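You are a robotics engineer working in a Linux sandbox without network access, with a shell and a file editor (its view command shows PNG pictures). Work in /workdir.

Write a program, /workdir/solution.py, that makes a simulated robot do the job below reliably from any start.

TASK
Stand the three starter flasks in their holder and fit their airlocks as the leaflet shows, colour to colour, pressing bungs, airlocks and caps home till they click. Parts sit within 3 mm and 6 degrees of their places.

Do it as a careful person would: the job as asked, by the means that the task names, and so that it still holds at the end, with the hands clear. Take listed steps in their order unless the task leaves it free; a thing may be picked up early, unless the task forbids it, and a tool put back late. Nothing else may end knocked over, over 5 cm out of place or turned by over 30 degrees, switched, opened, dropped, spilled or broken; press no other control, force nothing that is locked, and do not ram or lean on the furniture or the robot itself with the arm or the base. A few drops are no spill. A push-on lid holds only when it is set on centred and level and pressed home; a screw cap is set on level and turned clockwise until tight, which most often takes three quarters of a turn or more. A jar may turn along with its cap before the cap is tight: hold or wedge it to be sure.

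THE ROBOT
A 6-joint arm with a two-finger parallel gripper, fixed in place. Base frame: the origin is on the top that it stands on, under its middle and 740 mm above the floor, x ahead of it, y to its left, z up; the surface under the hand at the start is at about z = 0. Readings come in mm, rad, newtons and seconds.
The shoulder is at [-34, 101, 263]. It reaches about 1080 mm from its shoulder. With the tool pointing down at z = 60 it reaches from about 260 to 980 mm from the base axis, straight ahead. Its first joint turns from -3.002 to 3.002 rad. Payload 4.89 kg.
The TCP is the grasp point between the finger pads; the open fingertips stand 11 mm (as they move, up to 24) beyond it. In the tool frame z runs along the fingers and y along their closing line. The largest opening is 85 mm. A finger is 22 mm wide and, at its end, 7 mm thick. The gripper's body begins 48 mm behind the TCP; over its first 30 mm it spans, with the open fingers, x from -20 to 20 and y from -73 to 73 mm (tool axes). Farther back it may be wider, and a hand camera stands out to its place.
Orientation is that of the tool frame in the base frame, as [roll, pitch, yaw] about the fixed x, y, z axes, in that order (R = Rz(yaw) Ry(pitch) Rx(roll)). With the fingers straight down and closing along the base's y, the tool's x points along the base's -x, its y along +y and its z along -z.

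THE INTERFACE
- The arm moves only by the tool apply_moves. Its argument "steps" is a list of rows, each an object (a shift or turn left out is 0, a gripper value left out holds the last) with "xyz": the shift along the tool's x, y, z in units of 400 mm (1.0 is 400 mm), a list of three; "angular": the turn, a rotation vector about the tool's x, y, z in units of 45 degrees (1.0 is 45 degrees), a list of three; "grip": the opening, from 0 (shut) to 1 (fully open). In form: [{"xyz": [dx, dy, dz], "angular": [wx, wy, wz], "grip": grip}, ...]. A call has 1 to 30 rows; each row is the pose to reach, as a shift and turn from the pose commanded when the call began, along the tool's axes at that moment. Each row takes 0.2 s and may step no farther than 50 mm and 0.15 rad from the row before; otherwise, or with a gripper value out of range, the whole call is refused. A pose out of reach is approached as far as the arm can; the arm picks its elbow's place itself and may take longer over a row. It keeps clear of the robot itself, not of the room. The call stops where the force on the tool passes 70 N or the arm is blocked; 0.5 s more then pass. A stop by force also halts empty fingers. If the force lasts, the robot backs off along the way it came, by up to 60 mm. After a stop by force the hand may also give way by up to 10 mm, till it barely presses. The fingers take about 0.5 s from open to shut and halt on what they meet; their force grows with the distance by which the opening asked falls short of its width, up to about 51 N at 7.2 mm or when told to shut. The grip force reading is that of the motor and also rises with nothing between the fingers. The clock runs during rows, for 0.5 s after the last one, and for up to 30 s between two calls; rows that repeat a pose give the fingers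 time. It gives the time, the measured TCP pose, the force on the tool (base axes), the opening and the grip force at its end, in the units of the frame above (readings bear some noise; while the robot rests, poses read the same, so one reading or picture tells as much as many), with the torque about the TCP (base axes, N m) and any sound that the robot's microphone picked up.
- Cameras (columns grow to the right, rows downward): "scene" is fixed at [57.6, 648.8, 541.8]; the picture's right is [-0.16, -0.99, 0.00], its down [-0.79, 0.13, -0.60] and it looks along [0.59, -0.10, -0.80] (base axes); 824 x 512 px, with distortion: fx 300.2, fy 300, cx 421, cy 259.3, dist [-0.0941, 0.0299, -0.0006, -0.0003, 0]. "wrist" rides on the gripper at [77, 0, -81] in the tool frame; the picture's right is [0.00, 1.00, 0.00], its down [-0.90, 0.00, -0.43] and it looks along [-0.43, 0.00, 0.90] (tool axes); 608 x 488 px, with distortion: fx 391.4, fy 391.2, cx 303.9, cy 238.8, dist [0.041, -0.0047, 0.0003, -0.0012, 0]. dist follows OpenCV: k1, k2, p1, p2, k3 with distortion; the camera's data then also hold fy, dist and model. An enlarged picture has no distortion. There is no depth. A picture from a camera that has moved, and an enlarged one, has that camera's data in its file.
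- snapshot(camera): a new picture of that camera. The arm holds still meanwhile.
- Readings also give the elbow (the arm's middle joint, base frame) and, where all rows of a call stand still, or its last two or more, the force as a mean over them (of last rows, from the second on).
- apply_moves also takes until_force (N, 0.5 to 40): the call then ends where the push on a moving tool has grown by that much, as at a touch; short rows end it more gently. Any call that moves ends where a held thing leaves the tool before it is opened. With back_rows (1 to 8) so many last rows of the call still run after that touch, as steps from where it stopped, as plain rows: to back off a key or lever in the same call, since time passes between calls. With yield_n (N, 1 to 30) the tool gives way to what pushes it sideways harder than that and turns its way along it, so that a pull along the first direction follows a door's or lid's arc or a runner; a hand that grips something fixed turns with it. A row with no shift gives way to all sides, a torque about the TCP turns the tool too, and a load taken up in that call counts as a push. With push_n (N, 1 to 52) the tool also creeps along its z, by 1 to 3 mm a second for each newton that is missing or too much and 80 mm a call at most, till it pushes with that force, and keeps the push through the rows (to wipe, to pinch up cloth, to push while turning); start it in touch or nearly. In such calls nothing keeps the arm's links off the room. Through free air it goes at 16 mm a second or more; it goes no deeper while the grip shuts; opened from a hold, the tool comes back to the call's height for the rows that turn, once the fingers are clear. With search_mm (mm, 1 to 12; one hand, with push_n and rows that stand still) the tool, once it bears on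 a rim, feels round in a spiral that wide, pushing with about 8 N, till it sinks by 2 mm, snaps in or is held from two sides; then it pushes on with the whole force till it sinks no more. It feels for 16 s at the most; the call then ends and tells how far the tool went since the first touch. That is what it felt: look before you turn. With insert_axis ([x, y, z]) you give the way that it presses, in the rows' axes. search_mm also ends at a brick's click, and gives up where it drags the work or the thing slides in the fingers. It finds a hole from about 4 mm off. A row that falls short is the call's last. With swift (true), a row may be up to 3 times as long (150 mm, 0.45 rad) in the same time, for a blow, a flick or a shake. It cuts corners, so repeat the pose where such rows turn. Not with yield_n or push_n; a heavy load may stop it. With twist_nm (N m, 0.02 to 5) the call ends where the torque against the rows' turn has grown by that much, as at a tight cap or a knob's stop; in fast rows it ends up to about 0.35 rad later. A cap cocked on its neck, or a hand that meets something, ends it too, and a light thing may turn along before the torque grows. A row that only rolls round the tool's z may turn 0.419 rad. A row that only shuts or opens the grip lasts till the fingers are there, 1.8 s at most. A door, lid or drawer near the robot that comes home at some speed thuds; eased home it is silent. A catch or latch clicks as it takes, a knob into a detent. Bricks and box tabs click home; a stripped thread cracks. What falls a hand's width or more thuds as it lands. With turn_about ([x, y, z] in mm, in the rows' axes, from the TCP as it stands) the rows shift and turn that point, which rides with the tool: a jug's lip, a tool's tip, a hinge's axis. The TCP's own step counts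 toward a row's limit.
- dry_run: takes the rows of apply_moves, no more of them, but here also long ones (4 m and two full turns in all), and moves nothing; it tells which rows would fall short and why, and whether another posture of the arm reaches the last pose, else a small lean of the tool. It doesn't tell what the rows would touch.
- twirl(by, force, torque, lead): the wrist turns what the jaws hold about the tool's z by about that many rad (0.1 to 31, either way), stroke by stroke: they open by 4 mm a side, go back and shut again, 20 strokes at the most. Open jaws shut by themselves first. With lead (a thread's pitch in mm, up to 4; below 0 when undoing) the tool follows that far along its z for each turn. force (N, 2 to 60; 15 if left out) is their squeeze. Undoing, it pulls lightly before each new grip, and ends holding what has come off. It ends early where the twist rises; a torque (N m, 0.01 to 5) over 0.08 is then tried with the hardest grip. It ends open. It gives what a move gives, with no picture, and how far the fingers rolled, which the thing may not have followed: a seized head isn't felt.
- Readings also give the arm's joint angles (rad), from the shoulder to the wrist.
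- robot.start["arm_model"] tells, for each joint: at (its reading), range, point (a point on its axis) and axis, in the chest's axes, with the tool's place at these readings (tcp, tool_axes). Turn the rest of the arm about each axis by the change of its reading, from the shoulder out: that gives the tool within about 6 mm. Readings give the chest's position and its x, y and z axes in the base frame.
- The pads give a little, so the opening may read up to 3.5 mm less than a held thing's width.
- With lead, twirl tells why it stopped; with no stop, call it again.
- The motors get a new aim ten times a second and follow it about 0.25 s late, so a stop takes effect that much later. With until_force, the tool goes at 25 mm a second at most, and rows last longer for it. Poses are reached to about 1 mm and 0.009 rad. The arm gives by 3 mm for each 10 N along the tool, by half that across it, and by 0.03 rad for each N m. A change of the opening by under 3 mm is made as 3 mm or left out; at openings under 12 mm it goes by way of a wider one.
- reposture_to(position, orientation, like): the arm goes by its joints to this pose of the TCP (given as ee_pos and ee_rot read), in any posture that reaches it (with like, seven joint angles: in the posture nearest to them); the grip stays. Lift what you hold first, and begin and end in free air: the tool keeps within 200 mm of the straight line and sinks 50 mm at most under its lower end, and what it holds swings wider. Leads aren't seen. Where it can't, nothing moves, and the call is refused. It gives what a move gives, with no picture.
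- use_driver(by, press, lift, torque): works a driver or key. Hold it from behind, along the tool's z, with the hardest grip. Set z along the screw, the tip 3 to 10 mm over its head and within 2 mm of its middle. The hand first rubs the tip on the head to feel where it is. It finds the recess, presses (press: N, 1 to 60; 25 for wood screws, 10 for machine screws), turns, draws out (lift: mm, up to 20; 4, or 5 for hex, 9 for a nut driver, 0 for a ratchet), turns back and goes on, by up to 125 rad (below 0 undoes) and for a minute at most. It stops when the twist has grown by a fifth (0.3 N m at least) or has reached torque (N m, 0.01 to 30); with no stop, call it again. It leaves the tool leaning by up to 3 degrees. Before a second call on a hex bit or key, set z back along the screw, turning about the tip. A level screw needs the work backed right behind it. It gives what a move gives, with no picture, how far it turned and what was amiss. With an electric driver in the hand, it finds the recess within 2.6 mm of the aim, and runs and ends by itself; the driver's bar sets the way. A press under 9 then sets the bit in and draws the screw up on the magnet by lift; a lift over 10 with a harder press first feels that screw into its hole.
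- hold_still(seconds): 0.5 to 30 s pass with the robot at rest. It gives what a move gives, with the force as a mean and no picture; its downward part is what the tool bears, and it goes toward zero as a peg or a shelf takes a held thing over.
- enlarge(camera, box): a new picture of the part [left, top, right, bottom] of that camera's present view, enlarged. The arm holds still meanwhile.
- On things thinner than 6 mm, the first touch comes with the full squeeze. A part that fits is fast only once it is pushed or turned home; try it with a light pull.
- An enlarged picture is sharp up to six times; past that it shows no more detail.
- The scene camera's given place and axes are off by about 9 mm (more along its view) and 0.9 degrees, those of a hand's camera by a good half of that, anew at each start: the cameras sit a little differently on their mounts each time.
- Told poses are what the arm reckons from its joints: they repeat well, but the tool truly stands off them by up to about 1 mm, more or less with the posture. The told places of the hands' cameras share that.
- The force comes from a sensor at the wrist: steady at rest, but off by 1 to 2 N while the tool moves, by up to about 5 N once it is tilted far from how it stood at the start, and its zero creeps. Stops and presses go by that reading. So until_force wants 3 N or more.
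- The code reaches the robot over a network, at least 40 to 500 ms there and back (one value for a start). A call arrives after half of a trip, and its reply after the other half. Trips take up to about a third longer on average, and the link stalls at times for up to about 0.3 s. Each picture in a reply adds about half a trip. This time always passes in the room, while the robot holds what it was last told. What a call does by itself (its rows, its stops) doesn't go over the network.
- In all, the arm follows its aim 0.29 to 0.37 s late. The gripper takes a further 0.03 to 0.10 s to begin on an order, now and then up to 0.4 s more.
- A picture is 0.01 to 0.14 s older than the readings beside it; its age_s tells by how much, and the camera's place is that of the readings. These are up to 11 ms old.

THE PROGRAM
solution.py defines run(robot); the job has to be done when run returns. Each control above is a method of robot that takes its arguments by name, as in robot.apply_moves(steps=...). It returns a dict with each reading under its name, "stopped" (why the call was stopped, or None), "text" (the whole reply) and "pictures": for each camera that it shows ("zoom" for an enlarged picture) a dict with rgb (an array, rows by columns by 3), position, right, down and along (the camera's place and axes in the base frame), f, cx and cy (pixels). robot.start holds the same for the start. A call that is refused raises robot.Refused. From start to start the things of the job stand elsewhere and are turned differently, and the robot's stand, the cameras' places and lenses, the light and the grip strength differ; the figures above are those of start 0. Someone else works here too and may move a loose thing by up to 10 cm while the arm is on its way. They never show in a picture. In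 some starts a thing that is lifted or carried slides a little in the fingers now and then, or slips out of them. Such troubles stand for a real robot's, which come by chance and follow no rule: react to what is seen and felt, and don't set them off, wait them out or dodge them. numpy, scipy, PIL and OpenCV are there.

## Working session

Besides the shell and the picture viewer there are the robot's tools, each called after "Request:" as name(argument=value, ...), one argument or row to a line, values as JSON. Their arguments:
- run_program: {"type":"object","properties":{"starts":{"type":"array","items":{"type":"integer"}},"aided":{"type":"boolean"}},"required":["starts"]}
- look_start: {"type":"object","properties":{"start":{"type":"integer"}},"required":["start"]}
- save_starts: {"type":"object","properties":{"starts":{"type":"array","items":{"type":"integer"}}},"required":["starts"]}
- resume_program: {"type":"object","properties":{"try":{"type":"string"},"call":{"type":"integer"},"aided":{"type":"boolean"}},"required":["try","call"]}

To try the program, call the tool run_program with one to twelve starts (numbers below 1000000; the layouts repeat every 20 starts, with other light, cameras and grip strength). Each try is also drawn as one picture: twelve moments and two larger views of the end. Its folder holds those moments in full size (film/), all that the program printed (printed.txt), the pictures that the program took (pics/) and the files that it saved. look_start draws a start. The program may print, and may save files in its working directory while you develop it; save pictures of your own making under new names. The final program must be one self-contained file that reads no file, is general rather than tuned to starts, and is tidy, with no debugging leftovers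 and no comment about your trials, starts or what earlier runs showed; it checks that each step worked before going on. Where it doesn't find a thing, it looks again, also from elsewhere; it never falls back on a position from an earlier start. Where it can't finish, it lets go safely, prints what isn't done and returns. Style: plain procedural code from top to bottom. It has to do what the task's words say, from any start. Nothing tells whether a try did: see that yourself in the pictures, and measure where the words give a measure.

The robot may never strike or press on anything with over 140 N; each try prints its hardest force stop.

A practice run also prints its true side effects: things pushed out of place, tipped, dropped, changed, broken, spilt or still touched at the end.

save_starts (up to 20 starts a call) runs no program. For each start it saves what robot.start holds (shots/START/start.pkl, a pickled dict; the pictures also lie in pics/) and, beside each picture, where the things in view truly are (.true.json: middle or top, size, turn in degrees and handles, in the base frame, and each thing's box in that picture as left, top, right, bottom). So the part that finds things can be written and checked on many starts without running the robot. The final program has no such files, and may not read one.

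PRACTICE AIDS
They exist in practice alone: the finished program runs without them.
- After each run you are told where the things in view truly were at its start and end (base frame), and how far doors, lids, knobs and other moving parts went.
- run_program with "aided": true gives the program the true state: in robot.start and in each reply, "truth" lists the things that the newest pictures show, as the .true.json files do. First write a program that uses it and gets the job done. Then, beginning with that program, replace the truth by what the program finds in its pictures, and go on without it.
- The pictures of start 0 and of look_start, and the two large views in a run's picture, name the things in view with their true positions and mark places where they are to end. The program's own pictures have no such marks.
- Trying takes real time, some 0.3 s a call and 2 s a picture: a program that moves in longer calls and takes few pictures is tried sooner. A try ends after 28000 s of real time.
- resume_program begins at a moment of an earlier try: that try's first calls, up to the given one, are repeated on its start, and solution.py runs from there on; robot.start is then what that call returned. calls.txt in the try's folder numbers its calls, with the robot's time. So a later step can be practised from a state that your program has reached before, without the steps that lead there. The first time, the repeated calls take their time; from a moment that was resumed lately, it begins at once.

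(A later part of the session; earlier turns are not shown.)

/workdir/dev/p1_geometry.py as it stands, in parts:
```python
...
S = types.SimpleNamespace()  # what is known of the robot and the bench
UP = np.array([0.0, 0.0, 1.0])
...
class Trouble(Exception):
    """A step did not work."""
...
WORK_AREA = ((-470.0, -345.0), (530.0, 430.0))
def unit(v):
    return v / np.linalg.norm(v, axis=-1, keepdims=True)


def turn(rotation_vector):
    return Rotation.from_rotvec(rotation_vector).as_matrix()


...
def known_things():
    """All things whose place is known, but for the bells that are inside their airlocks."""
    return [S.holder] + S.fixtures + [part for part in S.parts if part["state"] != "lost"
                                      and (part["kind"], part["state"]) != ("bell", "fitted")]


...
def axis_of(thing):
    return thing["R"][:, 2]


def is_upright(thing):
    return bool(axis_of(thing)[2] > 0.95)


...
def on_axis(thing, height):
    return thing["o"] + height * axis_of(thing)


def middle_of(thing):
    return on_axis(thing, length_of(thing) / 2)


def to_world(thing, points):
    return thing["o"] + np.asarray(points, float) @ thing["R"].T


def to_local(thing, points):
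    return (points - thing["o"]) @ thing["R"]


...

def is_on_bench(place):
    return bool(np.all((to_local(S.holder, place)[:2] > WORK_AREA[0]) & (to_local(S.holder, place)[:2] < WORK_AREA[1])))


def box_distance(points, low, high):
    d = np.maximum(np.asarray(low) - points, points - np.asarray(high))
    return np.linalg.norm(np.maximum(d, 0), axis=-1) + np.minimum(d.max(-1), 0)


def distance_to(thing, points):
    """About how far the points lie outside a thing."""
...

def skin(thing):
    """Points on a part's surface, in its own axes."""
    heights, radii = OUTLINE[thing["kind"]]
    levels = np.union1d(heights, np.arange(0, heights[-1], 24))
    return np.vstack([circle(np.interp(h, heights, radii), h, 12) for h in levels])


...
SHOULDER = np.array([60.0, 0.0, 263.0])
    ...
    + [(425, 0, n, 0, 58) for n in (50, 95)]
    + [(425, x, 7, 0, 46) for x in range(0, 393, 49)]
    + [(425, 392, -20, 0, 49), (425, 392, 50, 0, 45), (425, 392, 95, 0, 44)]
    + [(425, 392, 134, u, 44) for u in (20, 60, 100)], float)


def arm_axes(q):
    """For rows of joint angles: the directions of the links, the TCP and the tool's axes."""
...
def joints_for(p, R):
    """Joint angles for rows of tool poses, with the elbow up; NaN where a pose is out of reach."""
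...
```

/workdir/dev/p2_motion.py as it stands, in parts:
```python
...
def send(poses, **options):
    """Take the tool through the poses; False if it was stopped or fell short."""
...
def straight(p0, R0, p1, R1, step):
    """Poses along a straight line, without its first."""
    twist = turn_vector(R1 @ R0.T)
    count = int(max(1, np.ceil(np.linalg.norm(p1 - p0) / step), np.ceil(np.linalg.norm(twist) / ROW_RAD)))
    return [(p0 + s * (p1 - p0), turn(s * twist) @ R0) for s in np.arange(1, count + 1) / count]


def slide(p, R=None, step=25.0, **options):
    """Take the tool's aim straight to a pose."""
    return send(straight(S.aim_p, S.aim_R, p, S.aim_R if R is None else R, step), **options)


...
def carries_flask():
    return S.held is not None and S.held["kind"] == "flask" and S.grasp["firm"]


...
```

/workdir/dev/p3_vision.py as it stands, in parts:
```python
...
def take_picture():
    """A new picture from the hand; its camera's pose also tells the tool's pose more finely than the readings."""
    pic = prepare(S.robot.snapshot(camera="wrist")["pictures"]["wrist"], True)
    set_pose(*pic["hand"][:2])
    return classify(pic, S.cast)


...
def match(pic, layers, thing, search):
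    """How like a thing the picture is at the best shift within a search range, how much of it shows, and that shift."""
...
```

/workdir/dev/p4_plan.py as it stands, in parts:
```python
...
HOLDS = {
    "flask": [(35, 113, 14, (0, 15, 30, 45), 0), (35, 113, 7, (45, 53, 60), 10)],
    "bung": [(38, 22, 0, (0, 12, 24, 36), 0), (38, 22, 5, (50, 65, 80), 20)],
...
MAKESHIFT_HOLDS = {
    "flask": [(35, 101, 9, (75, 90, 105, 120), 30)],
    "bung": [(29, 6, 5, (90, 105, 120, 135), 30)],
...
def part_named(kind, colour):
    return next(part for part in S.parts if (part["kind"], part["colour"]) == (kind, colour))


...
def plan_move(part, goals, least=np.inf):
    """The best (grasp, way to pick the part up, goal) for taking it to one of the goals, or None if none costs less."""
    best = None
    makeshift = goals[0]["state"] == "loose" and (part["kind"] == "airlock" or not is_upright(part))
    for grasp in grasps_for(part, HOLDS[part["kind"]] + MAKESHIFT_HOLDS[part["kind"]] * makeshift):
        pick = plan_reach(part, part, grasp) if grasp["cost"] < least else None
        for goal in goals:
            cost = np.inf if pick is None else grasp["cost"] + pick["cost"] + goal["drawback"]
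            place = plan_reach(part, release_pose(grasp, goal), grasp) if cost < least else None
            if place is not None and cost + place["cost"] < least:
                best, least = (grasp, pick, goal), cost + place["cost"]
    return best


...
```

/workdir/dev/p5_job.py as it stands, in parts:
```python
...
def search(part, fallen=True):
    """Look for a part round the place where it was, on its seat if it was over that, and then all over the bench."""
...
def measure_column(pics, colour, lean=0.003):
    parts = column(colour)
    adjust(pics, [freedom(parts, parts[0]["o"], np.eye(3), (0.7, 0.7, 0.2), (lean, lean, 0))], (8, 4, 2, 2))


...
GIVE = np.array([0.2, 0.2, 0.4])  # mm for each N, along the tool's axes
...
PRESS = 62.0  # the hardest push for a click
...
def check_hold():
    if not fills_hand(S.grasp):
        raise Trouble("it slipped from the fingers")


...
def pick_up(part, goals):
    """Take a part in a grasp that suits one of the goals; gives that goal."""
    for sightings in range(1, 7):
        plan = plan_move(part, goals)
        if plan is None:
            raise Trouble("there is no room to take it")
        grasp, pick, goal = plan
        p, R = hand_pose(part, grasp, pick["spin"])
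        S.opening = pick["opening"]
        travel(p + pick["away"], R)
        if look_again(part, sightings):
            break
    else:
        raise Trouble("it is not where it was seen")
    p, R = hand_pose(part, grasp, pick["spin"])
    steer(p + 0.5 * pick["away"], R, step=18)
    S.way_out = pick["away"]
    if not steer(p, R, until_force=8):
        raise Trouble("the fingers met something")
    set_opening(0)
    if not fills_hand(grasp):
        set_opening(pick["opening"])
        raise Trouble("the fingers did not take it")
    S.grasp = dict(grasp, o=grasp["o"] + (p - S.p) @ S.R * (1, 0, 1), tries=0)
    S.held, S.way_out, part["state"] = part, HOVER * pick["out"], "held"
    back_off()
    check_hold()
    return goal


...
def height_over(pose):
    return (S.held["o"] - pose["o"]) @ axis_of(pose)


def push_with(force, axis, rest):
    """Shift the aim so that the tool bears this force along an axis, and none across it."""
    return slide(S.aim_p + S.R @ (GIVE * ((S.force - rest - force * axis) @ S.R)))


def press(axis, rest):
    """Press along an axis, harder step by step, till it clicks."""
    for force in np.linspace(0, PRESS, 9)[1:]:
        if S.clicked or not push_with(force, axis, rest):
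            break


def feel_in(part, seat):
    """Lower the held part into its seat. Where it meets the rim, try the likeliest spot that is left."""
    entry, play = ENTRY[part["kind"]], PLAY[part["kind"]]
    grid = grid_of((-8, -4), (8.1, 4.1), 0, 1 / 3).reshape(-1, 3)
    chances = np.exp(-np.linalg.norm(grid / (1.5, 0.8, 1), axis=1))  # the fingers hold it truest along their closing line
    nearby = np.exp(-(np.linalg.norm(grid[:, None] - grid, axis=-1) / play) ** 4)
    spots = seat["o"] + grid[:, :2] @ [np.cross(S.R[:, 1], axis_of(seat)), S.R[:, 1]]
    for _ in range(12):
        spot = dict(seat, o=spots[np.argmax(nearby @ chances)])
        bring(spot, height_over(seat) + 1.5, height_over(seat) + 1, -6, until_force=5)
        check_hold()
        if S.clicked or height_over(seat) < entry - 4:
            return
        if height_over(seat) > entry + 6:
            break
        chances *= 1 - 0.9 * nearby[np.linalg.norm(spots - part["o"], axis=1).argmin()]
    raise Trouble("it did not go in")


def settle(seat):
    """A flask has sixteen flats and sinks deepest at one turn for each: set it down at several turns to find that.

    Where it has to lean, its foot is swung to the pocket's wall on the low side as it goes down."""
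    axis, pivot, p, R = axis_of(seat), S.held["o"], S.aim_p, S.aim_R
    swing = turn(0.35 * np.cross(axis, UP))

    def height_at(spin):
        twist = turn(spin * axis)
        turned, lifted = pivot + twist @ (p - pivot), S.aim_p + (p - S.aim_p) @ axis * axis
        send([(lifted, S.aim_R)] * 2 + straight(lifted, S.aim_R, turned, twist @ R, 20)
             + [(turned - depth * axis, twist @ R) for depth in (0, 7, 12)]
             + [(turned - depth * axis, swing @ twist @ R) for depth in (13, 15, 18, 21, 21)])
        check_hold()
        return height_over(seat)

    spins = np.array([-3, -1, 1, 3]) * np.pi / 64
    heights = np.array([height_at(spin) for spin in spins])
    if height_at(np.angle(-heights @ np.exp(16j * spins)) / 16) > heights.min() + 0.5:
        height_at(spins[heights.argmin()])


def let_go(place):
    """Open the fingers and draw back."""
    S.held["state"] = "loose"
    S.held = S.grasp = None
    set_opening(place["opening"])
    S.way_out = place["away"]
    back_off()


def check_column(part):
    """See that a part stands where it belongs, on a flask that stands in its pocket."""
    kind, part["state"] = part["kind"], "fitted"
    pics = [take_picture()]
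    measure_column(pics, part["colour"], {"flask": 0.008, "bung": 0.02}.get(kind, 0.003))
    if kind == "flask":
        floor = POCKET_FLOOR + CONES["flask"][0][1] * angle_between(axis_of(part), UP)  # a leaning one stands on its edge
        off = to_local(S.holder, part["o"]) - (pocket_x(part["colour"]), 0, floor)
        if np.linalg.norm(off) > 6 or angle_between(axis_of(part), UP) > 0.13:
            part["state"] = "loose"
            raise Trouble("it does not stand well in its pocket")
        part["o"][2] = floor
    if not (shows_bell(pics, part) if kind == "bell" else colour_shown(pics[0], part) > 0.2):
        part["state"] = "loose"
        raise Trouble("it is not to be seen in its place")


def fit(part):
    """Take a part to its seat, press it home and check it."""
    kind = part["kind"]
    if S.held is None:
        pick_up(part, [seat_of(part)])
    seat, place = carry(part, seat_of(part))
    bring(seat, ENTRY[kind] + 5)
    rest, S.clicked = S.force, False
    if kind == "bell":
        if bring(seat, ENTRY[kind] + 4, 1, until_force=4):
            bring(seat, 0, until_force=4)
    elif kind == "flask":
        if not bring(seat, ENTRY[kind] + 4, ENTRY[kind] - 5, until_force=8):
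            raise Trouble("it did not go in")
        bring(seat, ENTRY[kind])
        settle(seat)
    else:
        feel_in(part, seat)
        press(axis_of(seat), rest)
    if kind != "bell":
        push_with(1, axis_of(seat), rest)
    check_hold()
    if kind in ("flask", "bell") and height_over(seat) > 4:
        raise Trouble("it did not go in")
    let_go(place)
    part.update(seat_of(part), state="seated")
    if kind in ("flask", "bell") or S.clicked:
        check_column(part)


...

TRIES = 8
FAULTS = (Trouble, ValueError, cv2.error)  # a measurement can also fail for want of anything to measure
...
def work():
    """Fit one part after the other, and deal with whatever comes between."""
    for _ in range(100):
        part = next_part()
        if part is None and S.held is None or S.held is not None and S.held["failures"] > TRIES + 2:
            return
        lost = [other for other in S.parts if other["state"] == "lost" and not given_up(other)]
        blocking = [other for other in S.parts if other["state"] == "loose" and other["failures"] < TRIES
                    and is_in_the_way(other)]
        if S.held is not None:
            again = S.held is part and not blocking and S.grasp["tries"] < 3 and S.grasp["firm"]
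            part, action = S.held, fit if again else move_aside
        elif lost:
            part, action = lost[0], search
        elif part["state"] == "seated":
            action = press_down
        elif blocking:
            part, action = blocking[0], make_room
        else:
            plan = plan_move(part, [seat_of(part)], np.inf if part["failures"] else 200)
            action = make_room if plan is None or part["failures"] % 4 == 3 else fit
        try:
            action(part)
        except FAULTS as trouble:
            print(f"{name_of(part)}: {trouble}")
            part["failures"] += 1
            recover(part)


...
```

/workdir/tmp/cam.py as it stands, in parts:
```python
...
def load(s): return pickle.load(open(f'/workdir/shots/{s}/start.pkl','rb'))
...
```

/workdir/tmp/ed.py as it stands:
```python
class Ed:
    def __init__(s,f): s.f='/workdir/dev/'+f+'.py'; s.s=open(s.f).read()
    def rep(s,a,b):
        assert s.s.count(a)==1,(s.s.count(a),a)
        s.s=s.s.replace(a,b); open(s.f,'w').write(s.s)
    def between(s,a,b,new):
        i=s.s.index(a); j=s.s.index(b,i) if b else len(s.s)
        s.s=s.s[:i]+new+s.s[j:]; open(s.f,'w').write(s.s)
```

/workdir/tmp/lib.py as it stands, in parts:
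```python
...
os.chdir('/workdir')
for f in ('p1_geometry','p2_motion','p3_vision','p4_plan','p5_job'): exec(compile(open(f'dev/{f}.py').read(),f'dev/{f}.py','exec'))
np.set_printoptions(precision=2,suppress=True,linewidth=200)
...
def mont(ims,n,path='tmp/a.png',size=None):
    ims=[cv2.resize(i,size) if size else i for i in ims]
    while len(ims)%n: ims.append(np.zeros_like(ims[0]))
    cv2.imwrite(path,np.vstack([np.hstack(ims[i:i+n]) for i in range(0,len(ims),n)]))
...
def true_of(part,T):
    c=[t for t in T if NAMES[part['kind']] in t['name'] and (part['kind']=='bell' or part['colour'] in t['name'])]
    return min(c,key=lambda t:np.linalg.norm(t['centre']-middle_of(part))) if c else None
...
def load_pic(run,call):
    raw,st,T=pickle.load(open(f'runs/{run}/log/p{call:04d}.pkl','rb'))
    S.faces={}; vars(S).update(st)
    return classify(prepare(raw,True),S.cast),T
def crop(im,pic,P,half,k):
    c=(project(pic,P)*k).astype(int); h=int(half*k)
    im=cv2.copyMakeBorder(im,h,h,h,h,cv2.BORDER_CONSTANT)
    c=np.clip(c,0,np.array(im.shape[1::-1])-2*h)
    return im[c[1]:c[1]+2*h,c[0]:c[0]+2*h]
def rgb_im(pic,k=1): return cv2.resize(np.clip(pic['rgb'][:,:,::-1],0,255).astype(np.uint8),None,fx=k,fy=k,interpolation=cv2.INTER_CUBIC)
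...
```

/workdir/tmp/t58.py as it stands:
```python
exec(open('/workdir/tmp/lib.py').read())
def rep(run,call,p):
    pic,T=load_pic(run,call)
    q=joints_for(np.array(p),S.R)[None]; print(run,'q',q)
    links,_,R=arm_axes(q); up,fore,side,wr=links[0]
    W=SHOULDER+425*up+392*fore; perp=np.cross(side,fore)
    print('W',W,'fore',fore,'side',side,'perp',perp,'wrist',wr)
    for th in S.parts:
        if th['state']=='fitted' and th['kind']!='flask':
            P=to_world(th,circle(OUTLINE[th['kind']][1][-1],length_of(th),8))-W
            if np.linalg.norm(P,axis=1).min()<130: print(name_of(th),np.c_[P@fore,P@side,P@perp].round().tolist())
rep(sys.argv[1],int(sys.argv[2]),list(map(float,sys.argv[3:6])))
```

```bash
cd /workdir && python tmp/t58.py 051_start53 177 661.3 -44.8 35.6; python tmp/t58.py 061_start77 155 -47.6 715.7 32; python - <<'EOF'
import pickle
s=pickle.load(open('/workdir/shots/77/start.pkl','rb'))
print(s['arm_model']); print({k:v for k,v in s.items() if k not in('pictures','arm_model','text')})
EOF
```

```text
051_start53 q [[-0.3   0.66  1.87  2.55  1.58  1.91]]
W [ 524.24 -141.35  276.33] fore [ 0.55 -0.17 -0.82] side [ 0.29  0.96 -0.  ] perp [-0.79  0.24 -0.57] wrist [ 0.96 -0.29  0.01]
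yellow bung [[93.0, -33.0, 73.0], [84.0, -34.0, 85.0], [78.0, -45.0, 92.0], [77.0, -60.0, 91.0], [83.0, -70.0, 81.0], [92.0, -69.0, 69.0], [99.0, -58.0, 62.0], [99.0, -43.0, 63.0]]
yellow airlock [[40.0, -31.0, 34.0], [32.0, -31.0, 44.0], [26.0, -41.0, 50.0], [26.0, -54.0, 49.0], [32.0, -63.0, 41.0], [39.0, -62.0, 31.0], [45.0, -52.0, 24.0], [46.0, -39.0, 25.0]]
blue airlock [[91.0, -12.0, -39.0], [84.0, -17.0, -29.0], [82.0, -29.0, -25.0], [85.0, -41.0, -30.0], [92.0, -46.0, -40.0], [99.0, -40.0, -50.0], [101.0, -28.0, -53.0], [98.0, -16.0, -49.0]]
061_start77 q [[1.46 0.83 1.72 2.84 1.35 1.72]]
W [120.12 530.3  227.87] fore [ 0.06  0.56 -0.83] side [-0.99  0.11  0.  ] perp [-0.09 -0.82 -0.56] wrist [0.11 0.95 0.3 ]
red bung [[14.0, -33.0, 103.0], [10.0, -20.0, 109.0], [2.0, -16.0, 121.0], [-5.0, -23.0, 131.0], [-8.0, -37.0, 135.0], [-4.0, -50.0, 129.0], [4.0, -54.0, 117.0], [12.0, -47.0, 106.0]]
yellow bung [[78.0, -12.0, 7.0], [74.0, 1.0, 13.0], [66.0, 5.0, 25.0], [57.0, -2.0, 35.0], [54.0, -16.0, 38.0], [58.0, -29.0, 32.0], [66.0, -33.0, 20.0], [75.0, -26.0, 10.0]]
blue bung [[137.0, -5.0, -75.0], [133.0, 8.0, -69.0], [125.0, 12.0, -57.0], [118.0, 5.0, -47.0], [115.0, -10.0, -43.0], [119.0, -23.0, -49.0], [127.0, -27.0, -61.0], [135.0, -20.0, -72.0]]
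blue airlock [[81.0, -6.0, -110.0], [78.0, 6.0, -105.0], [71.0, 9.0, -95.0], [64.0, 3.0, -86.0], [62.0, -10.0, -83.0], [66.0, -21.0, -88.0], [73.0, -24.0, -98.0], [79.0, -18.0, -107.0]]
{'at': [1.37829, 0.36704, 0.0, 1.4673, 1.83452, 1.57097, 1.37898], 'range': [[-2.96706, 2.96706], [-1.65806, 1.95477], [0.0, 0.0], [0.03491, 2.86234], [-1.15192, 4.76475], [-2.96706, 2.96706], [-3.05433, 3.05433]], 'point': [[60.0, 0.0, 0.0], [-75.5, 26.4, 0.0], [-75.5, 26.4, 0.0], [82.3, 151.0, 396.7], [154.7, 522.5, 294.6], [30.0, 546.8, 294.6], [49.2, 645.0, 194.6]], 'axis': [[0.0, 0.0, 1.0], [-0.9815, 0.1913, 0.0], [0.0, 0.0, 0.0], [-0.9815, 0.1913, 0.0], [0.9815, -0.1913, 0.0], [-0.1913, -0.9815, 0.0], [0.0001, 0.0, -1.0]], 'slides': [False, False, False, False, False, False, False], 'tcp': [49.2, 645.0, 52.5], 'tool_axes': [[-1.0, 0.0006, -0.0001], [0.0006, 1.0, 0.0], [0.0001, 0.0, -1.0]]}
{'stopped': None, 'time': 0.0, 'ee_pos': [49.2, 645.0, 315.4], 'ee_rot': [-3.141, 0.0, -3.141], 'wrist_force': [0.0, 0.0, 0.0], 'torque': [0.0, 0.0, 0.0], 'grip_width': 85.3, 'grip_force': 0.0, 'joint angles': [1.379, 0.367, 0.0, 1.468, 1.834, 1.571, 1.379], 'elbow': [82.0, 150.9, 660.1], 'chest position': [0.0, 0.1, 263.0], 'chest axes': [[1.0, -0.0002, 0.0], [0.0002, 1.0, 0.0], [0.0, 0.0, 1.0]]}
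```

```bash
cd /workdir && cat > tmp/t59.py <<'EOF'
exec(open('/workdir/tmp/lib.py').read())
import glob,re
out=[]
for run in sorted(glob.glob('runs/061_*')+glob.glob('runs/051_*')+glob.glob('runs/043_*')):
    run=run[5:]
    P={};leant=set();N={}
    for l in open(f'runs/{run}/full.txt'):
        m=re.match(r'    (\d+) t[\d.]+ n(\d+) .*? p \[(.*?)\]',l)
        if m: P[int(m.group(1))]=np.array(m.group(3).split(),float); N[int(m.group(1))]=int(m.group(2))
        m=re.match(r'  LEANT (\d+)',l)
        if m: leant.add(int(m.group(1)))
    for f in sorted(glob.glob(f'runs/{run}/log/p*.pkl')):
        c=int(f[-8:-4]); raw,st,T=pickle.load(open(f,'rb')); vars(S).update(st)
        if not S.parts: continue
        best=None
        for k in (1,2,3):
            if c+k not in P or N[c+k]>4: break
            q=joints_for(P[c+k],S.R)[None]
            if not np.isfinite(q).all(): continue
            up,fore,side,wr=arm_axes(q)[0][0]; W=SHOULDER+425*up+392*fore; perp=np.cross(side,fore)
            for th in known_things():
                if th is S.held or th['kind'] in('holder','stand'): continue
                if th['kind']=='leaflet':
                    pts=to_world(th,np.c_[np.linspace(-210,210,43),np.full(43,297*np.sin(.47)),np.full(43,265)])
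                else: pts=to_world(th,skin(th))
                L=(pts-W)@np.array([fore,side,perp]).T
                d=np.linalg.norm(np.c_[np.maximum(L[:,0],0)+np.minimum(L[:,0]+392,0),L[:,1]-10,L[:,2]],axis=1)
                if best is None or d.min()<best[0]: best=(d.min().round(),run,c+k,th['kind'],th['colour'],L[d.argmin()].round(),'LEANT' if c+k in leant else '')
        if best: out.append(best)
for b in sorted(out,key=lambda b:b[0])[:25]: print(*b)
EOF
python tmp/t59.py
```

```text
66.0 051_start53 179 airlock yellow [ 40. -31.  34.] LEANT
68.0 043_start28 276 cap yellow [ 44. -41.   4.] 
68.0 051_start48 295 cap yellow [ 50. -36.  -1.] 
69.0 061_start77 157 bung yellow [60.  2. 32.] LEANT
70.0 043_start37 173 bung yellow [56. -4. 39.] 
70.0 061_start76 243 airlock blue [-65.   3.  70.] 
73.0 043_start36 237 airlock blue [-64.  30.  70.] 
75.0 043_start27 235 airlock blue [-114.   74.   40.] 
75.0 043_start31 271 airlock blue [48. 13. 57.] 
75.0 043_start31 301 cap blue [-46.  47.  65.] 
75.0 043_start34 233 airlock red [61.  1. 43.] 
75.0 043_start35 234 airlock blue [-79. -46.  50.] 
75.0 051_start50 290 cap yellow [ 42. -39. -39.] 
75.0 061_start67 232 airlock blue [-112.   73.   40.] 
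75.0 061_start71 263 airlock blue [49.  6. 58.] 
76.0 043_start27 267 cap blue [  5. -25.  67.] 
76.0 043_start34 219 airlock yellow [71. 17. 27.] 
76.0 051_start40 270 cap blue [-41.  19.  76.] 
76.0 051_start41 249 airlock blue [47. -0. 59.] 
76.0 051_start43 251 airlock blue [59.  7. 47.] 
76.0 051_start55 233 airlock blue [-79. -47.  50.] 
76.0 051_start58 299 airlock red [-23. -62.  24.] 
76.0 061_start60 275 cap blue [-40.  24.  75.] 
76.0 061_start63 237 airlock blue [59. 10. 48.] 
76.0 061_start74 220 airlock yellow [71. 16. 27.] 
```

```bash
cd /workdir && cp -r dev tmp/dev_backup_3 && python - <<'EOF'
exec(open('tmp/ed.py').read())
e=Ed('p1_geometry')
e.rep('''    + [(425, x, 7, 0, 46) for x in range(0, 393, 49)]
    + [(425, 392, -20, 0, 49), (425, 392, 50, 0, 45), (425, 392, 95, 0, 44)]
''','''    + [(425, x, 7, 0, 46) for x in range(0, 393, 49)]
    + [(425, x, 10, 0, 66) for x in range(147, 393, 35)]
    + [(425, 392, 50, 0, 45), (425, 392, 95, 0, 44)]
''')
e.rep('''def is_on_bench(place):
    return bool(np.all((to_local(S.holder, place)[:2] > WORK_AREA[0]) & (to_local(S.holder, place)[:2] < WORK_AREA[1])))


''','')
e.rep('''def skin(thing):''','''def is_on_bench(place):
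    """Whether a part can be at a place: over the table, and not among the leaflet's pictures."""
    bench = to_local(S.holder, place)[:2]
    return (np.all(bench > WORK_AREA[0]) and np.all(bench < WORK_AREA[1])
            and all(distance_to(thing, place) > -10 for thing in S.fixtures if thing["kind"] == "leaflet"))


def skin(thing):''')
e=Ed('p2_motion')
e.rep('''S.held["kind"] == "flask" and S.grasp["firm"]''','''S.held["kind"] == "flask" and S.grasp["stood"]''')
e=Ed('p4_plan')
e.rep('''[(35, 113, 14, (0, 15, 30, 45), 0), (35, 113, 7, (45, 53, 60), 10)]''','''[(35, 113, 14, (0, 15, 30, 45), 0)]''')
e.rep('''    "flask": [(35, 101, 9, (75, 90, 105, 120), 30)],''','''    "flask": [(35, 113, 7, (45, 53, 60), 10), (35, 101, 9, (75, 90, 105, 120), 30)],''')
e.rep('''(part["kind"] == "airlock" or not is_upright(part))
    for grasp''','''(part["kind"] in ("flask", "airlock") or not is_upright(part))
    for grasp''')
e=Ed('p5_job')
e.rep('''* (1, 0, 1), tries=0)''','''* (1, 0, 1), tries=0, stood=is_upright(part))''')
e.between('def settle(seat):','def let_go','''def settle(seat):
    """A flask has sixteen flats and sinks deepest at one turn for each: set it down at several turns to find that.

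    Where it has to lean, its foot is swung to the pocket's wall on the low side as it goes down."""
    axis, pivot, p, R = axis_of(seat), S.held["o"], S.aim_p, S.aim_R
    swing = turn(0.35 * np.cross(axis, UP))

    def height_at(spin, deepest):
        twist = turn(spin * axis)
        turned, lifted = pivot + twist @ (p - pivot), S.aim_p + (p - S.aim_p) @ axis * axis
        send([(lifted, S.aim_R)] * 2 + straight(lifted, S.aim_R, turned, twist @ R, 20)
             + [(turned - depth * axis, twist @ R) for depth in (0, 7, 12)]
             + [(turned - depth * axis, swing @ twist @ R) for depth in (13, 15, 18, deepest, deepest)])
        check_hold()
        return height_over(seat)

    spins, heights = np.array([-3, -1, 1, 3]) * np.pi / 64, []
    for spin in spins:
        heights.append(height_at(spin, 19))
        if axis[2] > 0.999 and len(heights) > 1 and max(heights[-2:]) < min(heights[-2:] + [1]) + 0.4:
            return  # twice it came down equally far: it stands on the pocket's floor
    if height_at(np.angle(-np.array(heights) @ np.exp(16j * spins)) / 16, 21) > min(heights) + 0.5:
        height_at(spins[np.argmin(heights)], 21)


''')
e.between('def check_column(part):','    if not (shows_bell','''def check_column(part):
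    """See that a part stands where it belongs, on a flask that stands in its pocket."""
    kind, part["state"] = part["kind"], "fitted"
    pics, expected = [take_picture()], middle_of(part)
    measure_column(pics, part["colour"], {"flask": 0.008, "bung": 0.02}.get(kind, 0.003))
    if kind == "flask" and np.linalg.norm(middle_of(part) - expected) > min(3 + part["failures"], 6):
        part["state"] = "loose"
        raise Trouble("it does not stand well in its pocket")
''')
e.rep('''    if kind != "bell":
        push_with(1, axis_of(seat), rest)
    check_hold()
    if kind in ("flask", "bell") and height_over(seat) > 4:
''','''    if kind != "bell":
        slide(S.p + 0.5 * axis_of(seat))
    check_hold()
    if kind == "bell" and height_over(seat) > 4:
''')
e.rep('''part["failures"] % 4 == 3 else fit''','''part["failures"] % 5 == 4 else fit''')
e.rep('TRIES = 8','TRIES = 10')
e.between('def push_with(force','def feel_in','''def press(axis, rest):
    """Press along an axis, harder step by step and with no force across it, till it clicks."""
    for force in np.linspace(0, PRESS, 9)[1:]:
        if S.clicked or not slide(S.aim_p + S.R @ (GIVE * ((S.force - rest - force * axis) @ S.R))):
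            break


''')
EOF
cat tmp/t26.py
```

```text
# planning-only walk through the job from a run's first checkpoint
exec(open('/workdir/tmp/lib.py').read())
import glob
def fake(part,goals,tag):
    plan=plan_move(part,goals)
    if plan is None: raise Trouble('no plan')
    g,pick,goal=plan; pose=release_pose(g,goal); place=plan_reach(part,pose,g)
    p,R=hand_pose(part,g,pick['spin']); S.opening=S.width=pick['opening']
    r1=find_route(joints_for(S.aim_p,S.aim_R),joints_for(p+pick['away'],R))
    S.held,S.grasp,part['state']=part,g,'held'; S.opening=0; S.width=g['width']
    p2,R2=hand_pose(pose,g,place['spin'])
    r2=find_route(joints_for(p+HOVER*pick['out'],R),joints_for(p2+HOVER*place['out'],R2))
    S.held=S.grasp=None; S.aim_p,S.aim_R=p2+place['away'],R2; S.p,S.R=S.aim_p,S.aim_R
    part.update(goal)
    tot=g['cost']+pick['cost']+place['cost']
    out.append(f"{tag}{part['colour'][0]}{part['kind'][:2]} {tot:.0f}"+(f"({g['lowest']},{np.degrees(np.arctan2(-g['R'][0,2],-g['R'][2,2])):.0f}:{g['cost']:.0f}+{pick['cost']:.0f}+{place['cost']:.0f})" if tot>50 else '')+(' NOROUTE1' if r1 is None else '')+(' NOROUTE2' if r2 is None else ''))
def fit(part): fake(part,[seat_of(part)],'')
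def move_aside(part): fake(part,free_spots(part),'ASIDE ')
def search(part,*a): part['failures']=99; raise Trouble('lost')
for run in sys.argv[1:]:
    fs=sorted(glob.glob(f'runs/{run}/log/c*.pkl'))
    if not fs: continue
    S.faces={}; vars(S).update(pickle.load(open(fs[0],'rb'))); S.keep_out=BENCH_GEAR; S.doubt=0
    for p in S.parts: p['failures']=0
    out=[]; t=time.time(); work(); print(run,f'{time.time()-t:.0f}s',', '.join(out))
```

```bash
cd /workdir && python - <<'EOF'
exec(open('tmp/ed.py').read())
e=Ed('p5_job')
e.rep('slide(S.p + 0.5 * axis_of(seat))','slide(S.p)  # ease off without dragging it aside')
s=open('tmp/t26.py').read().replace("S.held,S.grasp,part['state']=part,g,'held'","S.held,S.grasp,part['state']=part,dict(g,stood=is_upright(part)),'held'")
open('tmp/t26.py','w').write(s)
EOF
(python tmp/t26.py 061_start60 061_start63 061_start64 061_start66 061_start67 061_start69 061_start71 061_start72 061_start74 > tmp/w1.txt &
python tmp/t26.py 061_start76 061_start77 051_start41 051_start45 051_start48 051_start50 051_start53 051_start55 051_start58 051_start59 > tmp/w2.txt; wait); cat tmp/w1.txt tmp/w2.txt
```

```text
061_start60 16s ASIDE bai 57(58,-105:25+30+2), bfl 6, yfl 18, rfl 6, bbu 0, ybu 1, rbu 6, bai 13, yai 12, rai 18, bbe 0, ybe 1, rbe 0, bca 2, yca 6, rca 13
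061_start63 18s ASIDE bai 27, bfl 19, yfl 7, rfl 6, bbu 0, ybu 1, rbu 0, bai 13, yai 33, rai 44, bbe 0, ybe 1, rbe 9, bca 18, yca 3, rca 17
061_start64 16s ASIDE yai 29, rfl 19, yfl 7, bfl 11, rbu 0, ybu 1, bbu 0, rai 13, yai 31, bai 186(58,90:25+112+49), rbe 12, ybe 9, bbe 0, rca 2, yca 3, bca 29
061_start66 22s ASIDE rai 54(58,-90:25+28+0), bfl 6, yfl 10, rfl 6, bbu 0, ybu 1, rbu 0, bai 45, yai 13, rai 13, bbe 0, ybe 10, rbe 0, bca 2, yca 13, rca 2
061_start67 16s bfl 6, yfl 10, rfl 6, bbu 0, ybu 22, rbu 13, bai 13, yai 37, rai 27, bbe 0, ybe 12, rbe 0, bca 21, yca 13, rca 27
061_start69 19s rfl 11, yfl 18, bfl 66(113,45:12+48+6), rbu 8, ybu 1, bbu 0, rai 72(52,90:0+13+59), yai 12, bai 51(66,90:8+26+17), rbe 13, ybe 1, bbe 6, rca 13, yca 14, bca 2
061_start71 18s ASIDE yai 30, ASIDE bai 3, bfl 10, yfl 10, rfl 6, bbu 13, ybu 1, rbu 0, bai 13, yai 12, rai 13, bbe 0, ybe 6, rbe 8, bca 2, yca 12, rca 2
061_start72 19s bfl 11, yfl 7, rfl 11, bbu 0, ybu 1, rbu 4, bai 13, yai 87(44,-120:20+26+41), rai 13, bbe 6, ybe 1, rbe 6, bca 6, yca 6, rca 25
061_start74 18s ASIDE rai 54(58,-105:25+26+2), bfl 19, yfl 7, rfl 6, bbu 6, ybu 1, rbu 6, bai 164(58,-90:25+127+13), yai 12, rai 13, bbe 0, ybe 12, rbe 6, bca 2, yca 3, rca 6
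061_start76 13s bfl 6, yfl 7, rfl 6, bbu 18, ybu 1, rbu 7, bai 36, yai 45, rai 21, bbe 0, ybe 8, rbe 6, bca 13, yca 6, rca 2
061_start77 17s bfl 19, yfl 10, rfl 6, bbu 10, ybu 1, rbu 0, bai 19, yai 128(58,-105:25+89+14), rai 54(66,-75:8+36+10), bbe 0, ybe 6, rbe 0, bca 13, yca 3, rca 11
051_start41 16s rfl 27, yfl 10, bfl 6, rbu 0, ybu 1, bbu 0, rai 13, yai 31, bai 13, rbe 0, ybe 6, bbe 0, rca 2, yca 3, bca 2
051_start45 12s bfl 6, yfl 11, rfl 6, bbu 6, ybu 1, rbu 0, bai 13, yai 132(44,-105:20+97+14), rai 13, bbe 0, ybe 6, rbe 6, bca 2, yca 23, rca 11
051_start48 11s bfl 12, yfl 7, rfl 6, bbu 0, ybu 12, rbu 0, bai 13, yai 25, rai 67(52,-90:0+55+13), bbe 0, ybe 1, rbe 10, bca 2, yca 3, rca 29
051_start50 15s bfl 19, yfl 10, rfl 6, bbu 13, ybu 1, rbu 0, bai 13, yai 41, ASIDE rai 98(82,-90:45+53+0), rai 13, bbe 0, ybe 1, rbe 0, bca 6, yca 3, rca 21
bell: there is no room to take it
bell: lost
051_start53 16s bfl 11, yfl 19, rfl 6, bbu 0, ybu 1, rbu 6, bai 88(58,105:25+36+27), yai 12, rai 86(38,75:8+45+33), ybe 1, rbe 6, yca 3, rca 6
051_start55 19s ASIDE yai 52(58,-90:25+27+0), bfl 11, yfl 7, rfl 6, bbu 0, ybu 6, rbu 0, bai 13, yai 12, rai 27, bbe 0, ybe 23, rbe 6, bca 6, yca 20, rca 13
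051_start58 11s bfl 25, yfl 7, rfl 6, bbu 0, ybu 1, rbu 0, bai 13, yai 1, rai 13, bbe 0, ybe 1, rbe 6, bca 2, yca 33, rca 4
051_start59 18s ASIDE yai 1, ASIDE bai 57(58,-105:25+30+2), bfl 20, yfl 7, rfl 9, bbu 6, ybu 1, rbu 6, bai 13, yai 12, rai 44, bbe 6, ybe 1, rbe 6, bca 13, yca 3, rca 2
```

```bash
cd /workdir && cat > tmp/t60.py <<'EOF'
exec(open('/workdir/tmp/lib.py').read())
import glob,re
rows=[];ims=[]
for run in sorted(sum([glob.glob(f'runs/{a}_*') for a in sys.argv[1:]],[])):
    run=run[5:]
    L=open(f'runs/{run}/full.txt').read().split('\n')
    ps=sorted(int(f[-8:-4]) for f in glob.glob(f'runs/{run}/log/p*.pkl'))
    Tend=pickle.load(open(f'runs/{run}/log/p{ps[-1]:04d}.pkl','rb'))[2]
    for i,l in enumerate(L):
        m=re.match(r'== fit bell (\w+)',l)
        if not m: continue
        col=m.group(1); j=i+1
        while j<len(L) and not L[j].startswith(('  done','==')): j+=1
        if j>=len(L) or not L[j].startswith('  done'): continue
        blk=L[i:j]
        load=[int(re.match(r'  load (\d+)',x).group(1)) for x in blk if x.startswith('  load')][-1]
        sends=[(int(x.split()[0]),np.array(re.search(r' p \[(.*?)\]',x).group(1).split(),float),x) for x in blk if re.match(r'    \d+ t',x)]
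        rel=[s for s in sends if ' h [' in s[2]][-1]; opened=sends[-2]
        pic,T=load_pic(run,load); bell=S.held; R=S.R.copy(); p0=S.p.copy(); lean=np.degrees(np.arctan2(-S.grasp['R'][0,2],-S.grasp['R'][2,2]))
        tb=true_of(bell,T); 
        pre=np.array(tb['centre'])+rel[1]-p0
        pic,T2=load_pic(run,sends[-1][0]+1); air=part_named('airlock',col); ta=true_of(air,T2)
        tb2=true_of(part_named('bell',col),T2); te=true_of(part_named('bell',col),Tend)
        seat=np.array(ta['centre'])+8*axis_of(air)
        y=unit(R[:,1]*(1,1,0)); F=np.array([np.cross(y,-UP),y])
        a,b=F@(pre-seat),F@(np.array(tb2['centre'])-seat)
        ae=true_of(air,Tend); c=F@(np.array(te['centre'])-ae['centre']-8*axis_of(air))
        rows.append((*a,*b,*c,col=='yellow'))
        print(run,col[0],f'lean {lean:4.0f} pre',a.round(1),'z',round(pre[2]-seat[2]),'post',b.round(1),'tilt',tb2['tilt'],'end',c.round(1),f'|{np.linalg.norm(c):.1f}|','handmove',(F@(opened[1]-rel[1])).round(1),'down',(F@axis_of(air)*57).round(1) if col=='yellow' else '')
        ims.append(crop(rgb_im(pic,3),pic,on_axis(air,85),50,3))
r=np.array(rows)
for k in (0,1):
    s=r[r[:,-1]==k]; print(k,len(s),'mean',s.mean(0),'sd',s.std(0),'post-pre sd',(s[:,2:4]-s[:,:2]).std(0))
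mont(ims[:24],6)
EOF
python tmp/t60.py 061 051
```

```text
051_start40 b lean   -0 pre [-0.3  0.3] z 29 post [ 0.9 -0.5] tilt 0 end [ 0.4 -1.4] |1.4| handmove [0. 0.] down 
051_start40 y lean   -0 pre [-1. -0.] z 28 post [-0.7  0. ] tilt 4 end [-0.   0.7] |0.7| handmove [0. 0.] down [-0.   4.8]
051_start40 r lean   -0 pre [0.2 0.7] z 28 post [0.8 0.6] tilt 0 end [0.8 0.6] |1.0| handmove [ 0.1 -0.1] down 
051_start41 r lean   -0 pre [ 0.  -0.7] z 29 post [0. 0.] tilt 0 end [0. 0.] |0.0| handmove [0. 0.] down 
051_start41 y lean   -0 pre [-0.3  0.4] z 28 post [0.4 0.6] tilt 5 end [1.4 0.8] |1.6| handmove [ 0.2 -0.3] down [ 3.9 -2.5]
051_start41 b lean   -0 pre [-0.8 -0.5] z 26 post [-1.  -0.1] tilt 0 end [-1.  -0.1] |1.0| handmove [-0.   0.1] down 
051_start43 b lean   -0 pre [0.3 0.5] z 30 post [0. 0.] tilt 0 end [0. 0.] |0.0| handmove [0.1 0. ] down 
051_start43 y lean   -0 pre [-0.5  0. ] z 29 post [0.5 0.5] tilt 4 end [0.5 0.5] |0.7| handmove [0. 0.] down [ 3.5 -2.9]
051_start43 r lean   -0 pre [-1.1  0.3] z 28 post [-0.7  2.1] tilt 0 end [-0.7  2.1] |2.2| handmove [0.  0.1] down 
051_start44 r lean  -12 pre [0.4 0.1] z 28 post [-1.3  0.6] tilt 0 end [-1.3  0.6] |1.4| handmove [0.1 0. ] down 
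051_start44 y lean   -0 pre [-0.1 -0.1] z 29 post [-2.5 -0.2] tilt 5 end [-1.6  0.1] |1.6| handmove [0. 0.] down [-4.6  1.5]
051_start44 b lean   24 pre [-0.7 -0.2] z 28 post [ 0.5 -1.3] tilt 0 end [-0.4 -0.9] |1.0| handmove [ 0.1 -0. ] down 
051_start45 b lean   -0 pre [0.6 0.4] z 28 post [ 0.9 -0.4] tilt 0 end [ 0.9 -0.4] |1.0| handmove [-0.   0.1] down 
051_start45 y lean   -0 pre [-0.4 -0. ] z 27 post [-0.5 -0.1] tilt 4 end [-0.5 -0.1] |0.5| handmove [0. 0.] down [-2.5  3.8]
051_start45 r lean   -0 pre [ 0.8 -0.1] z 28 post [-0. -0.] tilt 0 end [-0. -0.] |0.0| handmove [-0.1  0.1] down 
051_start46 b lean   -0 pre [-1.1  1.1] z 28 post [0.8 0.6] tilt 0 end [0.8 0.6] |1.0| handmove [0. 0.] down 
051_start46 y lean   -0 pre [ 0.  -0.5] z 28 post [0.1 0.8] tilt 5 end [0.1 0.8] |0.8| handmove [0. 0.] down [0.5 4.5]
051_start48 b lean   -0 pre [-0.2 -0. ] z 28 post [-0.5 -0.8] tilt 0 end [-0.5 -0.8] |1.0| handmove [0. 0.] down 
051_start48 y lean   -0 pre [-1.2 -0.6] z 27 post [-0.9  1.3] tilt 4 end [-0.9  1.3] |1.6| handmove [-0.1 -0.1] down [-0.9  4.6]
051_start48 r lean   12 pre [-0.6 -0.1] z 28 post [-0. -0.] tilt 0 end [-0.7  0.7] |1.0| handmove [ 0.1 -0.1] down 
051_start50 b lean   -0 pre [-0.8 -0.2] z 29 post [ 0. -0.] tilt 0 end [ 0. -0.] |0.0| handmove [-0.8  0.6] down 
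051_start50 y lean   -0 pre [-0.3 -0.1] z 30 post [-0.5  0.6] tilt 4 end [-0.5  0.6] |0.8| handmove [0. 0.] down [-3.   3.3]
051_start50 r lean   -0 pre [ 0.1 -0.7] z 28 post [0.9 0.4] tilt 0 end [0.9 0.4] |1.0| handmove [0. 0.] down 
051_start53 b lean   -0 pre [-0.2 -0.2] z 28 post [-1.4  0.2] tilt 0 end [-1.4  0.2] |1.4| handmove [0. 0.] down 
051_start53 y lean   -0 pre [0.1 0.3] z 28 post [-0.6  0.3] tilt 5 end [-1.6  0. ] |1.6| handmove [0. 0.] down [ 4.3 -2.2]
051_start53 r lean   12 pre [-1.9 -0. ] z 29 post [-0.8  1.2] tilt 0 end [-0.8  1.2] |1.4| handmove [ 0.9 -0.2] down 
051_start55 b lean   -0 pre [ 0.6 -1. ] z 28 post [0.4 0.9] tilt 0 end [0.4 0.9] |1.0| handmove [0. 0.] down 
051_start55 y lean   24 pre [-0.1 -0.6] z 29 post [-3.6  0.3] tilt 4 end [-3.6  0.3] |3.7| handmove [-0.1  0.1] down [-4.3 -0.7]
051_start55 r lean   -0 pre [ 0.7 -0.1] z 30 post [ 0.5 -1.3] tilt 0 end [ 0.5 -1.3] |1.4| handmove [0. 0.] down 
051_start58 b lean   -0 pre [ 0.1 -0.1] z 29 post [-0. -0.] tilt 0 end [-0. -0.] |0.0| handmove [ 0.1 -0.1] down 
051_start58 y lean   -0 pre [-0.5 -0.4] z 29 post [ 0.7 -0.1] tilt 5 end [1.5 0.4] |1.6| handmove [0. 0.] down [ 4.8 -0.9]
051_start58 r lean   -0 pre [0.7 0.8] z 30 post [0.8 1.2] tilt 0 end [0.8 1.2] |1.4| handmove [0. 0.] down 
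051_start59 b lean   -0 pre [-1.2  0.5] z 30 post [-1.  1.] tilt 0 end [-1.  1.] |1.4| handmove [0.1 0.1] down 
051_start59 y lean   -0 pre [-1.4 -0.9] z 29 post [-0.5 -0.7] tilt 4 end [ 0.5 -0.6] |0.8| handmove [0.1 0. ] down [ 3.8 -2.1]
051_start59 r lean   -0 pre [-0.4 -0.4] z 29 post [-0.9  1. ] tilt 0 end [-1.  0.] |1.0| handmove [ 0.1 -0. ] down 
061_start60 b lean   -0 pre [-0.9 -0.1] z 28 post [-0.5 -0.9] tilt 0 end [-0.5 -0.9] |1.0| handmove [0.1 0.1] down 
061_start60 y lean   -0 pre [-2.1 -0.2] z 28 post [-1.5  0.6] tilt 4 end [-1.5  0.6] |1.6| handmove [0. 0.] down [-0.5  4.7]
061_start60 r lean   -0 pre [-0.9 -0.3] z 28 post [-0.2 -1.4] tilt 0 end [-1.6 -1.2] |2.0| handmove [-0.1  0. ] down 
061_start62 y lean   -0 pre [-1.1 -0.4] z 29 post [-0.7 -0. ] tilt 4 end [-0.7 -0. ] |0.7| handmove [0. 0.] down [-0.5  4.4]
061_start62 r lean   24 pre [-1.  -1.3] z 29 post [-1.5 -1.7] tilt 0 end [-1.5 -1.7] |2.2| handmove [0. 0.] down 
061_start63 b lean   -0 pre [-0.6 -0.8] z 28 post [0. 0.] tilt 0 end [-1.   0.3] |1.0| handmove [0.1 0.1] down 
061_start63 y lean   -0 pre [-0.4 -0.2] z 27 post [-0.7 -0.3] tilt 5 end [-1.1  1.9] |2.2| handmove [0. 0.] down [-2.2  4.2]
061_start63 r lean   -0 pre [-0.8  0.9] z 28 post [-1.8  0.8] tilt 0 end [-1.8  0.8] |2.0| handmove [ 0.2 -1.2] down 
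061_start64 r lean   12 pre [ 0.4 -0.8] z 28 post [ 0.9 -0.5] tilt 0 end [ 0.9 -0.5] |1.0| handmove [-0.3  0.2] down 
061_start64 y lean   24 pre [-0.3 -0.2] z 28 post [ 2.1 -0.3] tilt 4 end [ 2.8 -1.1] |3.0| handmove [ 0.1 -0.1] down [ 4.7 -0.6]
061_start64 b lean   -0 pre [-1.3 -0.3] z 28 post [-0.9  1.1] tilt 0 end [-0.9  1.1] |1.4| handmove [0.7 0.1] down 
061_start66 b lean   -0 pre [-2.1  0. ] z 27 post [-2.2  0.1] tilt 0 end [-2.2  0.1] |2.2| handmove [0.  0.1] down 
061_start66 y lean   -0 pre [-0.6  0.4] z 28 post [-1.9  1.7] tilt 4 end [-1.9  1.7] |2.6| handmove [0. 0.] down [-1.6  4.4]
061_start66 r lean   -0 pre [-0.1  0.5] z 27 post [ 0. -0.] tilt 0 end [-1.4 -0.2] |1.4| handmove [0. 0.] down 
061_start67 b lean   -0 pre [-1.2  1.3] z 28 post [0.  2.8] tilt 0 end [0.7 2.1] |2.2| handmove [0. 0.] down 
061_start67 y lean   12 pre [-0.4  0.1] z 29 post [ 0.4 -0.6] tilt 5 end [-0.6 -0.4] |0.8| handmove [0. 0.] down [-3.5 -2.9]
061_start67 r lean   -0 pre [-0.3  0.5] z 28 post [0.1 1. ] tilt 0 end [0.1 1. ] |1.0| handmove [0. 0.] down 
061_start69 r lean  -24 pre [-0.4  0. ] z 28 post [1.  0.4] tilt 0 end [1.  0.4] |1.0| handmove [0. 0.] down 
061_start69 y lean   -0 pre [ 0.  -0.5] z 29 post [-1.6 -0. ] tilt 4 end [-0.7  0.4] |0.8| handmove [ 0.  -0.1] down [-4.5  1.2]
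061_start69 b lean   12 pre [-0.8  0.5] z 29 post [0.6 0.8] tilt 0 end [0.6 0.8] |1.0| handmove [0.1 0.1] down 
061_start71 b lean   -0 pre [-0.9  0. ] z 27 post [-0.8  1.1] tilt 0 end [-0.7  2.1] |2.2| handmove [0.4 0.9] down 
061_start71 y lean   12 pre [-0.7  0.4] z 28 post [-1.5  0.7] tilt 4 end [-0.8  0. ] |0.8| handmove [0. 0.] down [-4.5 -0.2]
061_start71 r lean   -0 pre [0.3 0.9] z 30 post [-1.4  1.4] tilt 0 end [-0.7  0.7] |1.0| handmove [-0.1  0.1] down 
061_start72 b lean   12 pre [-1.3  0. ] z 28 post [0. 0.] tilt 0 end [ 0.9 -0.5] |1.0| handmove [0. 0.] down 
061_start72 y lean   -0 pre [-1.6  1.7] z 29 post [-1.5  0.4] tilt 4 end [-1.5  0.4] |1.6| handmove [-0.3  0.1] down [-1.5  4.2]
061_start72 r lean   -0 pre [-1.   0.5] z 29 post [-0.8 -0.6] tilt 0 end [-0.8 -0.6] |1.0| handmove [-0.1 -0.1] down 
061_start74 b lean   -0 pre [-0.7  1. ] z 28 post [-0.9  0.5] tilt 0 end [-0.9  0.5] |1.0| handmove [0. 0.] down 
061_start74 y lean   -0 pre [-0.7 -0.3] z 29 post [-0.6  2.1] tilt 4 end [-0.6  2.1] |2.2| handmove [0. 0.] down [-1.2  4.6]
061_start74 r lean   -0 pre [-0.1 -0.2] z 27 post [-0.7 -0.7] tilt 0 end [-1.4 -0. ] |1.4| handmove [-0.1 -0.1] down 
061_start76 b lean   -0 pre [-0.5 -0.5] z 28 post [ 0.9 -0.4] tilt 0 end [0.4 0.9] |1.0| handmove [0. 0.] down 
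061_start76 y lean   12 pre [ 0.2 -0.5] z 29 post [ 0.6 -0.1] tilt 4 end [ 0.6 -0.1] |0.6| handmove [0. 0.] down [-4.5  0.5]
061_start76 r lean   -0 pre [-0.9 -0.4] z 28 post [ 0.4 -0.9] tilt 0 end [ 0.4 -0.9] |1.0| handmove [0. 0.] down 
061_start77 b lean   -0 pre [-1.  -0.7] z 28 post [0. 0.] tilt 0 end [0. 0.] |0.0| handmove [ 0.1 -0.1] down 
061_start77 y lean   12 pre [0.6 1.1] z 30 post [-3.4  1.8] tilt 5 end [-3.4  1.8] |3.9| handmove [0. 0.] down [-4.5  0.7]
061_start77 r lean   -0 pre [-0.4 -0.4] z 30 post [ 0. -0.] tilt 0 end [ 0.5 -0.9] |1.0| handmove [ 1.  -0.8] down 
0 46 mean [-0.46  0.01 -0.19  0.17 -0.29  0.17  0.  ] sd [0.67 0.58 0.81 0.9  0.86 0.89 0.  ] post-pre sd [0.8 0.8]
1 24 mean [-0.53 -0.04 -0.77  0.39 -0.59  0.5   1.  ] sd [0.6  0.56 1.29 0.73 1.41 0.79 0.  ] post-pre sd [1.45 0.76]
```

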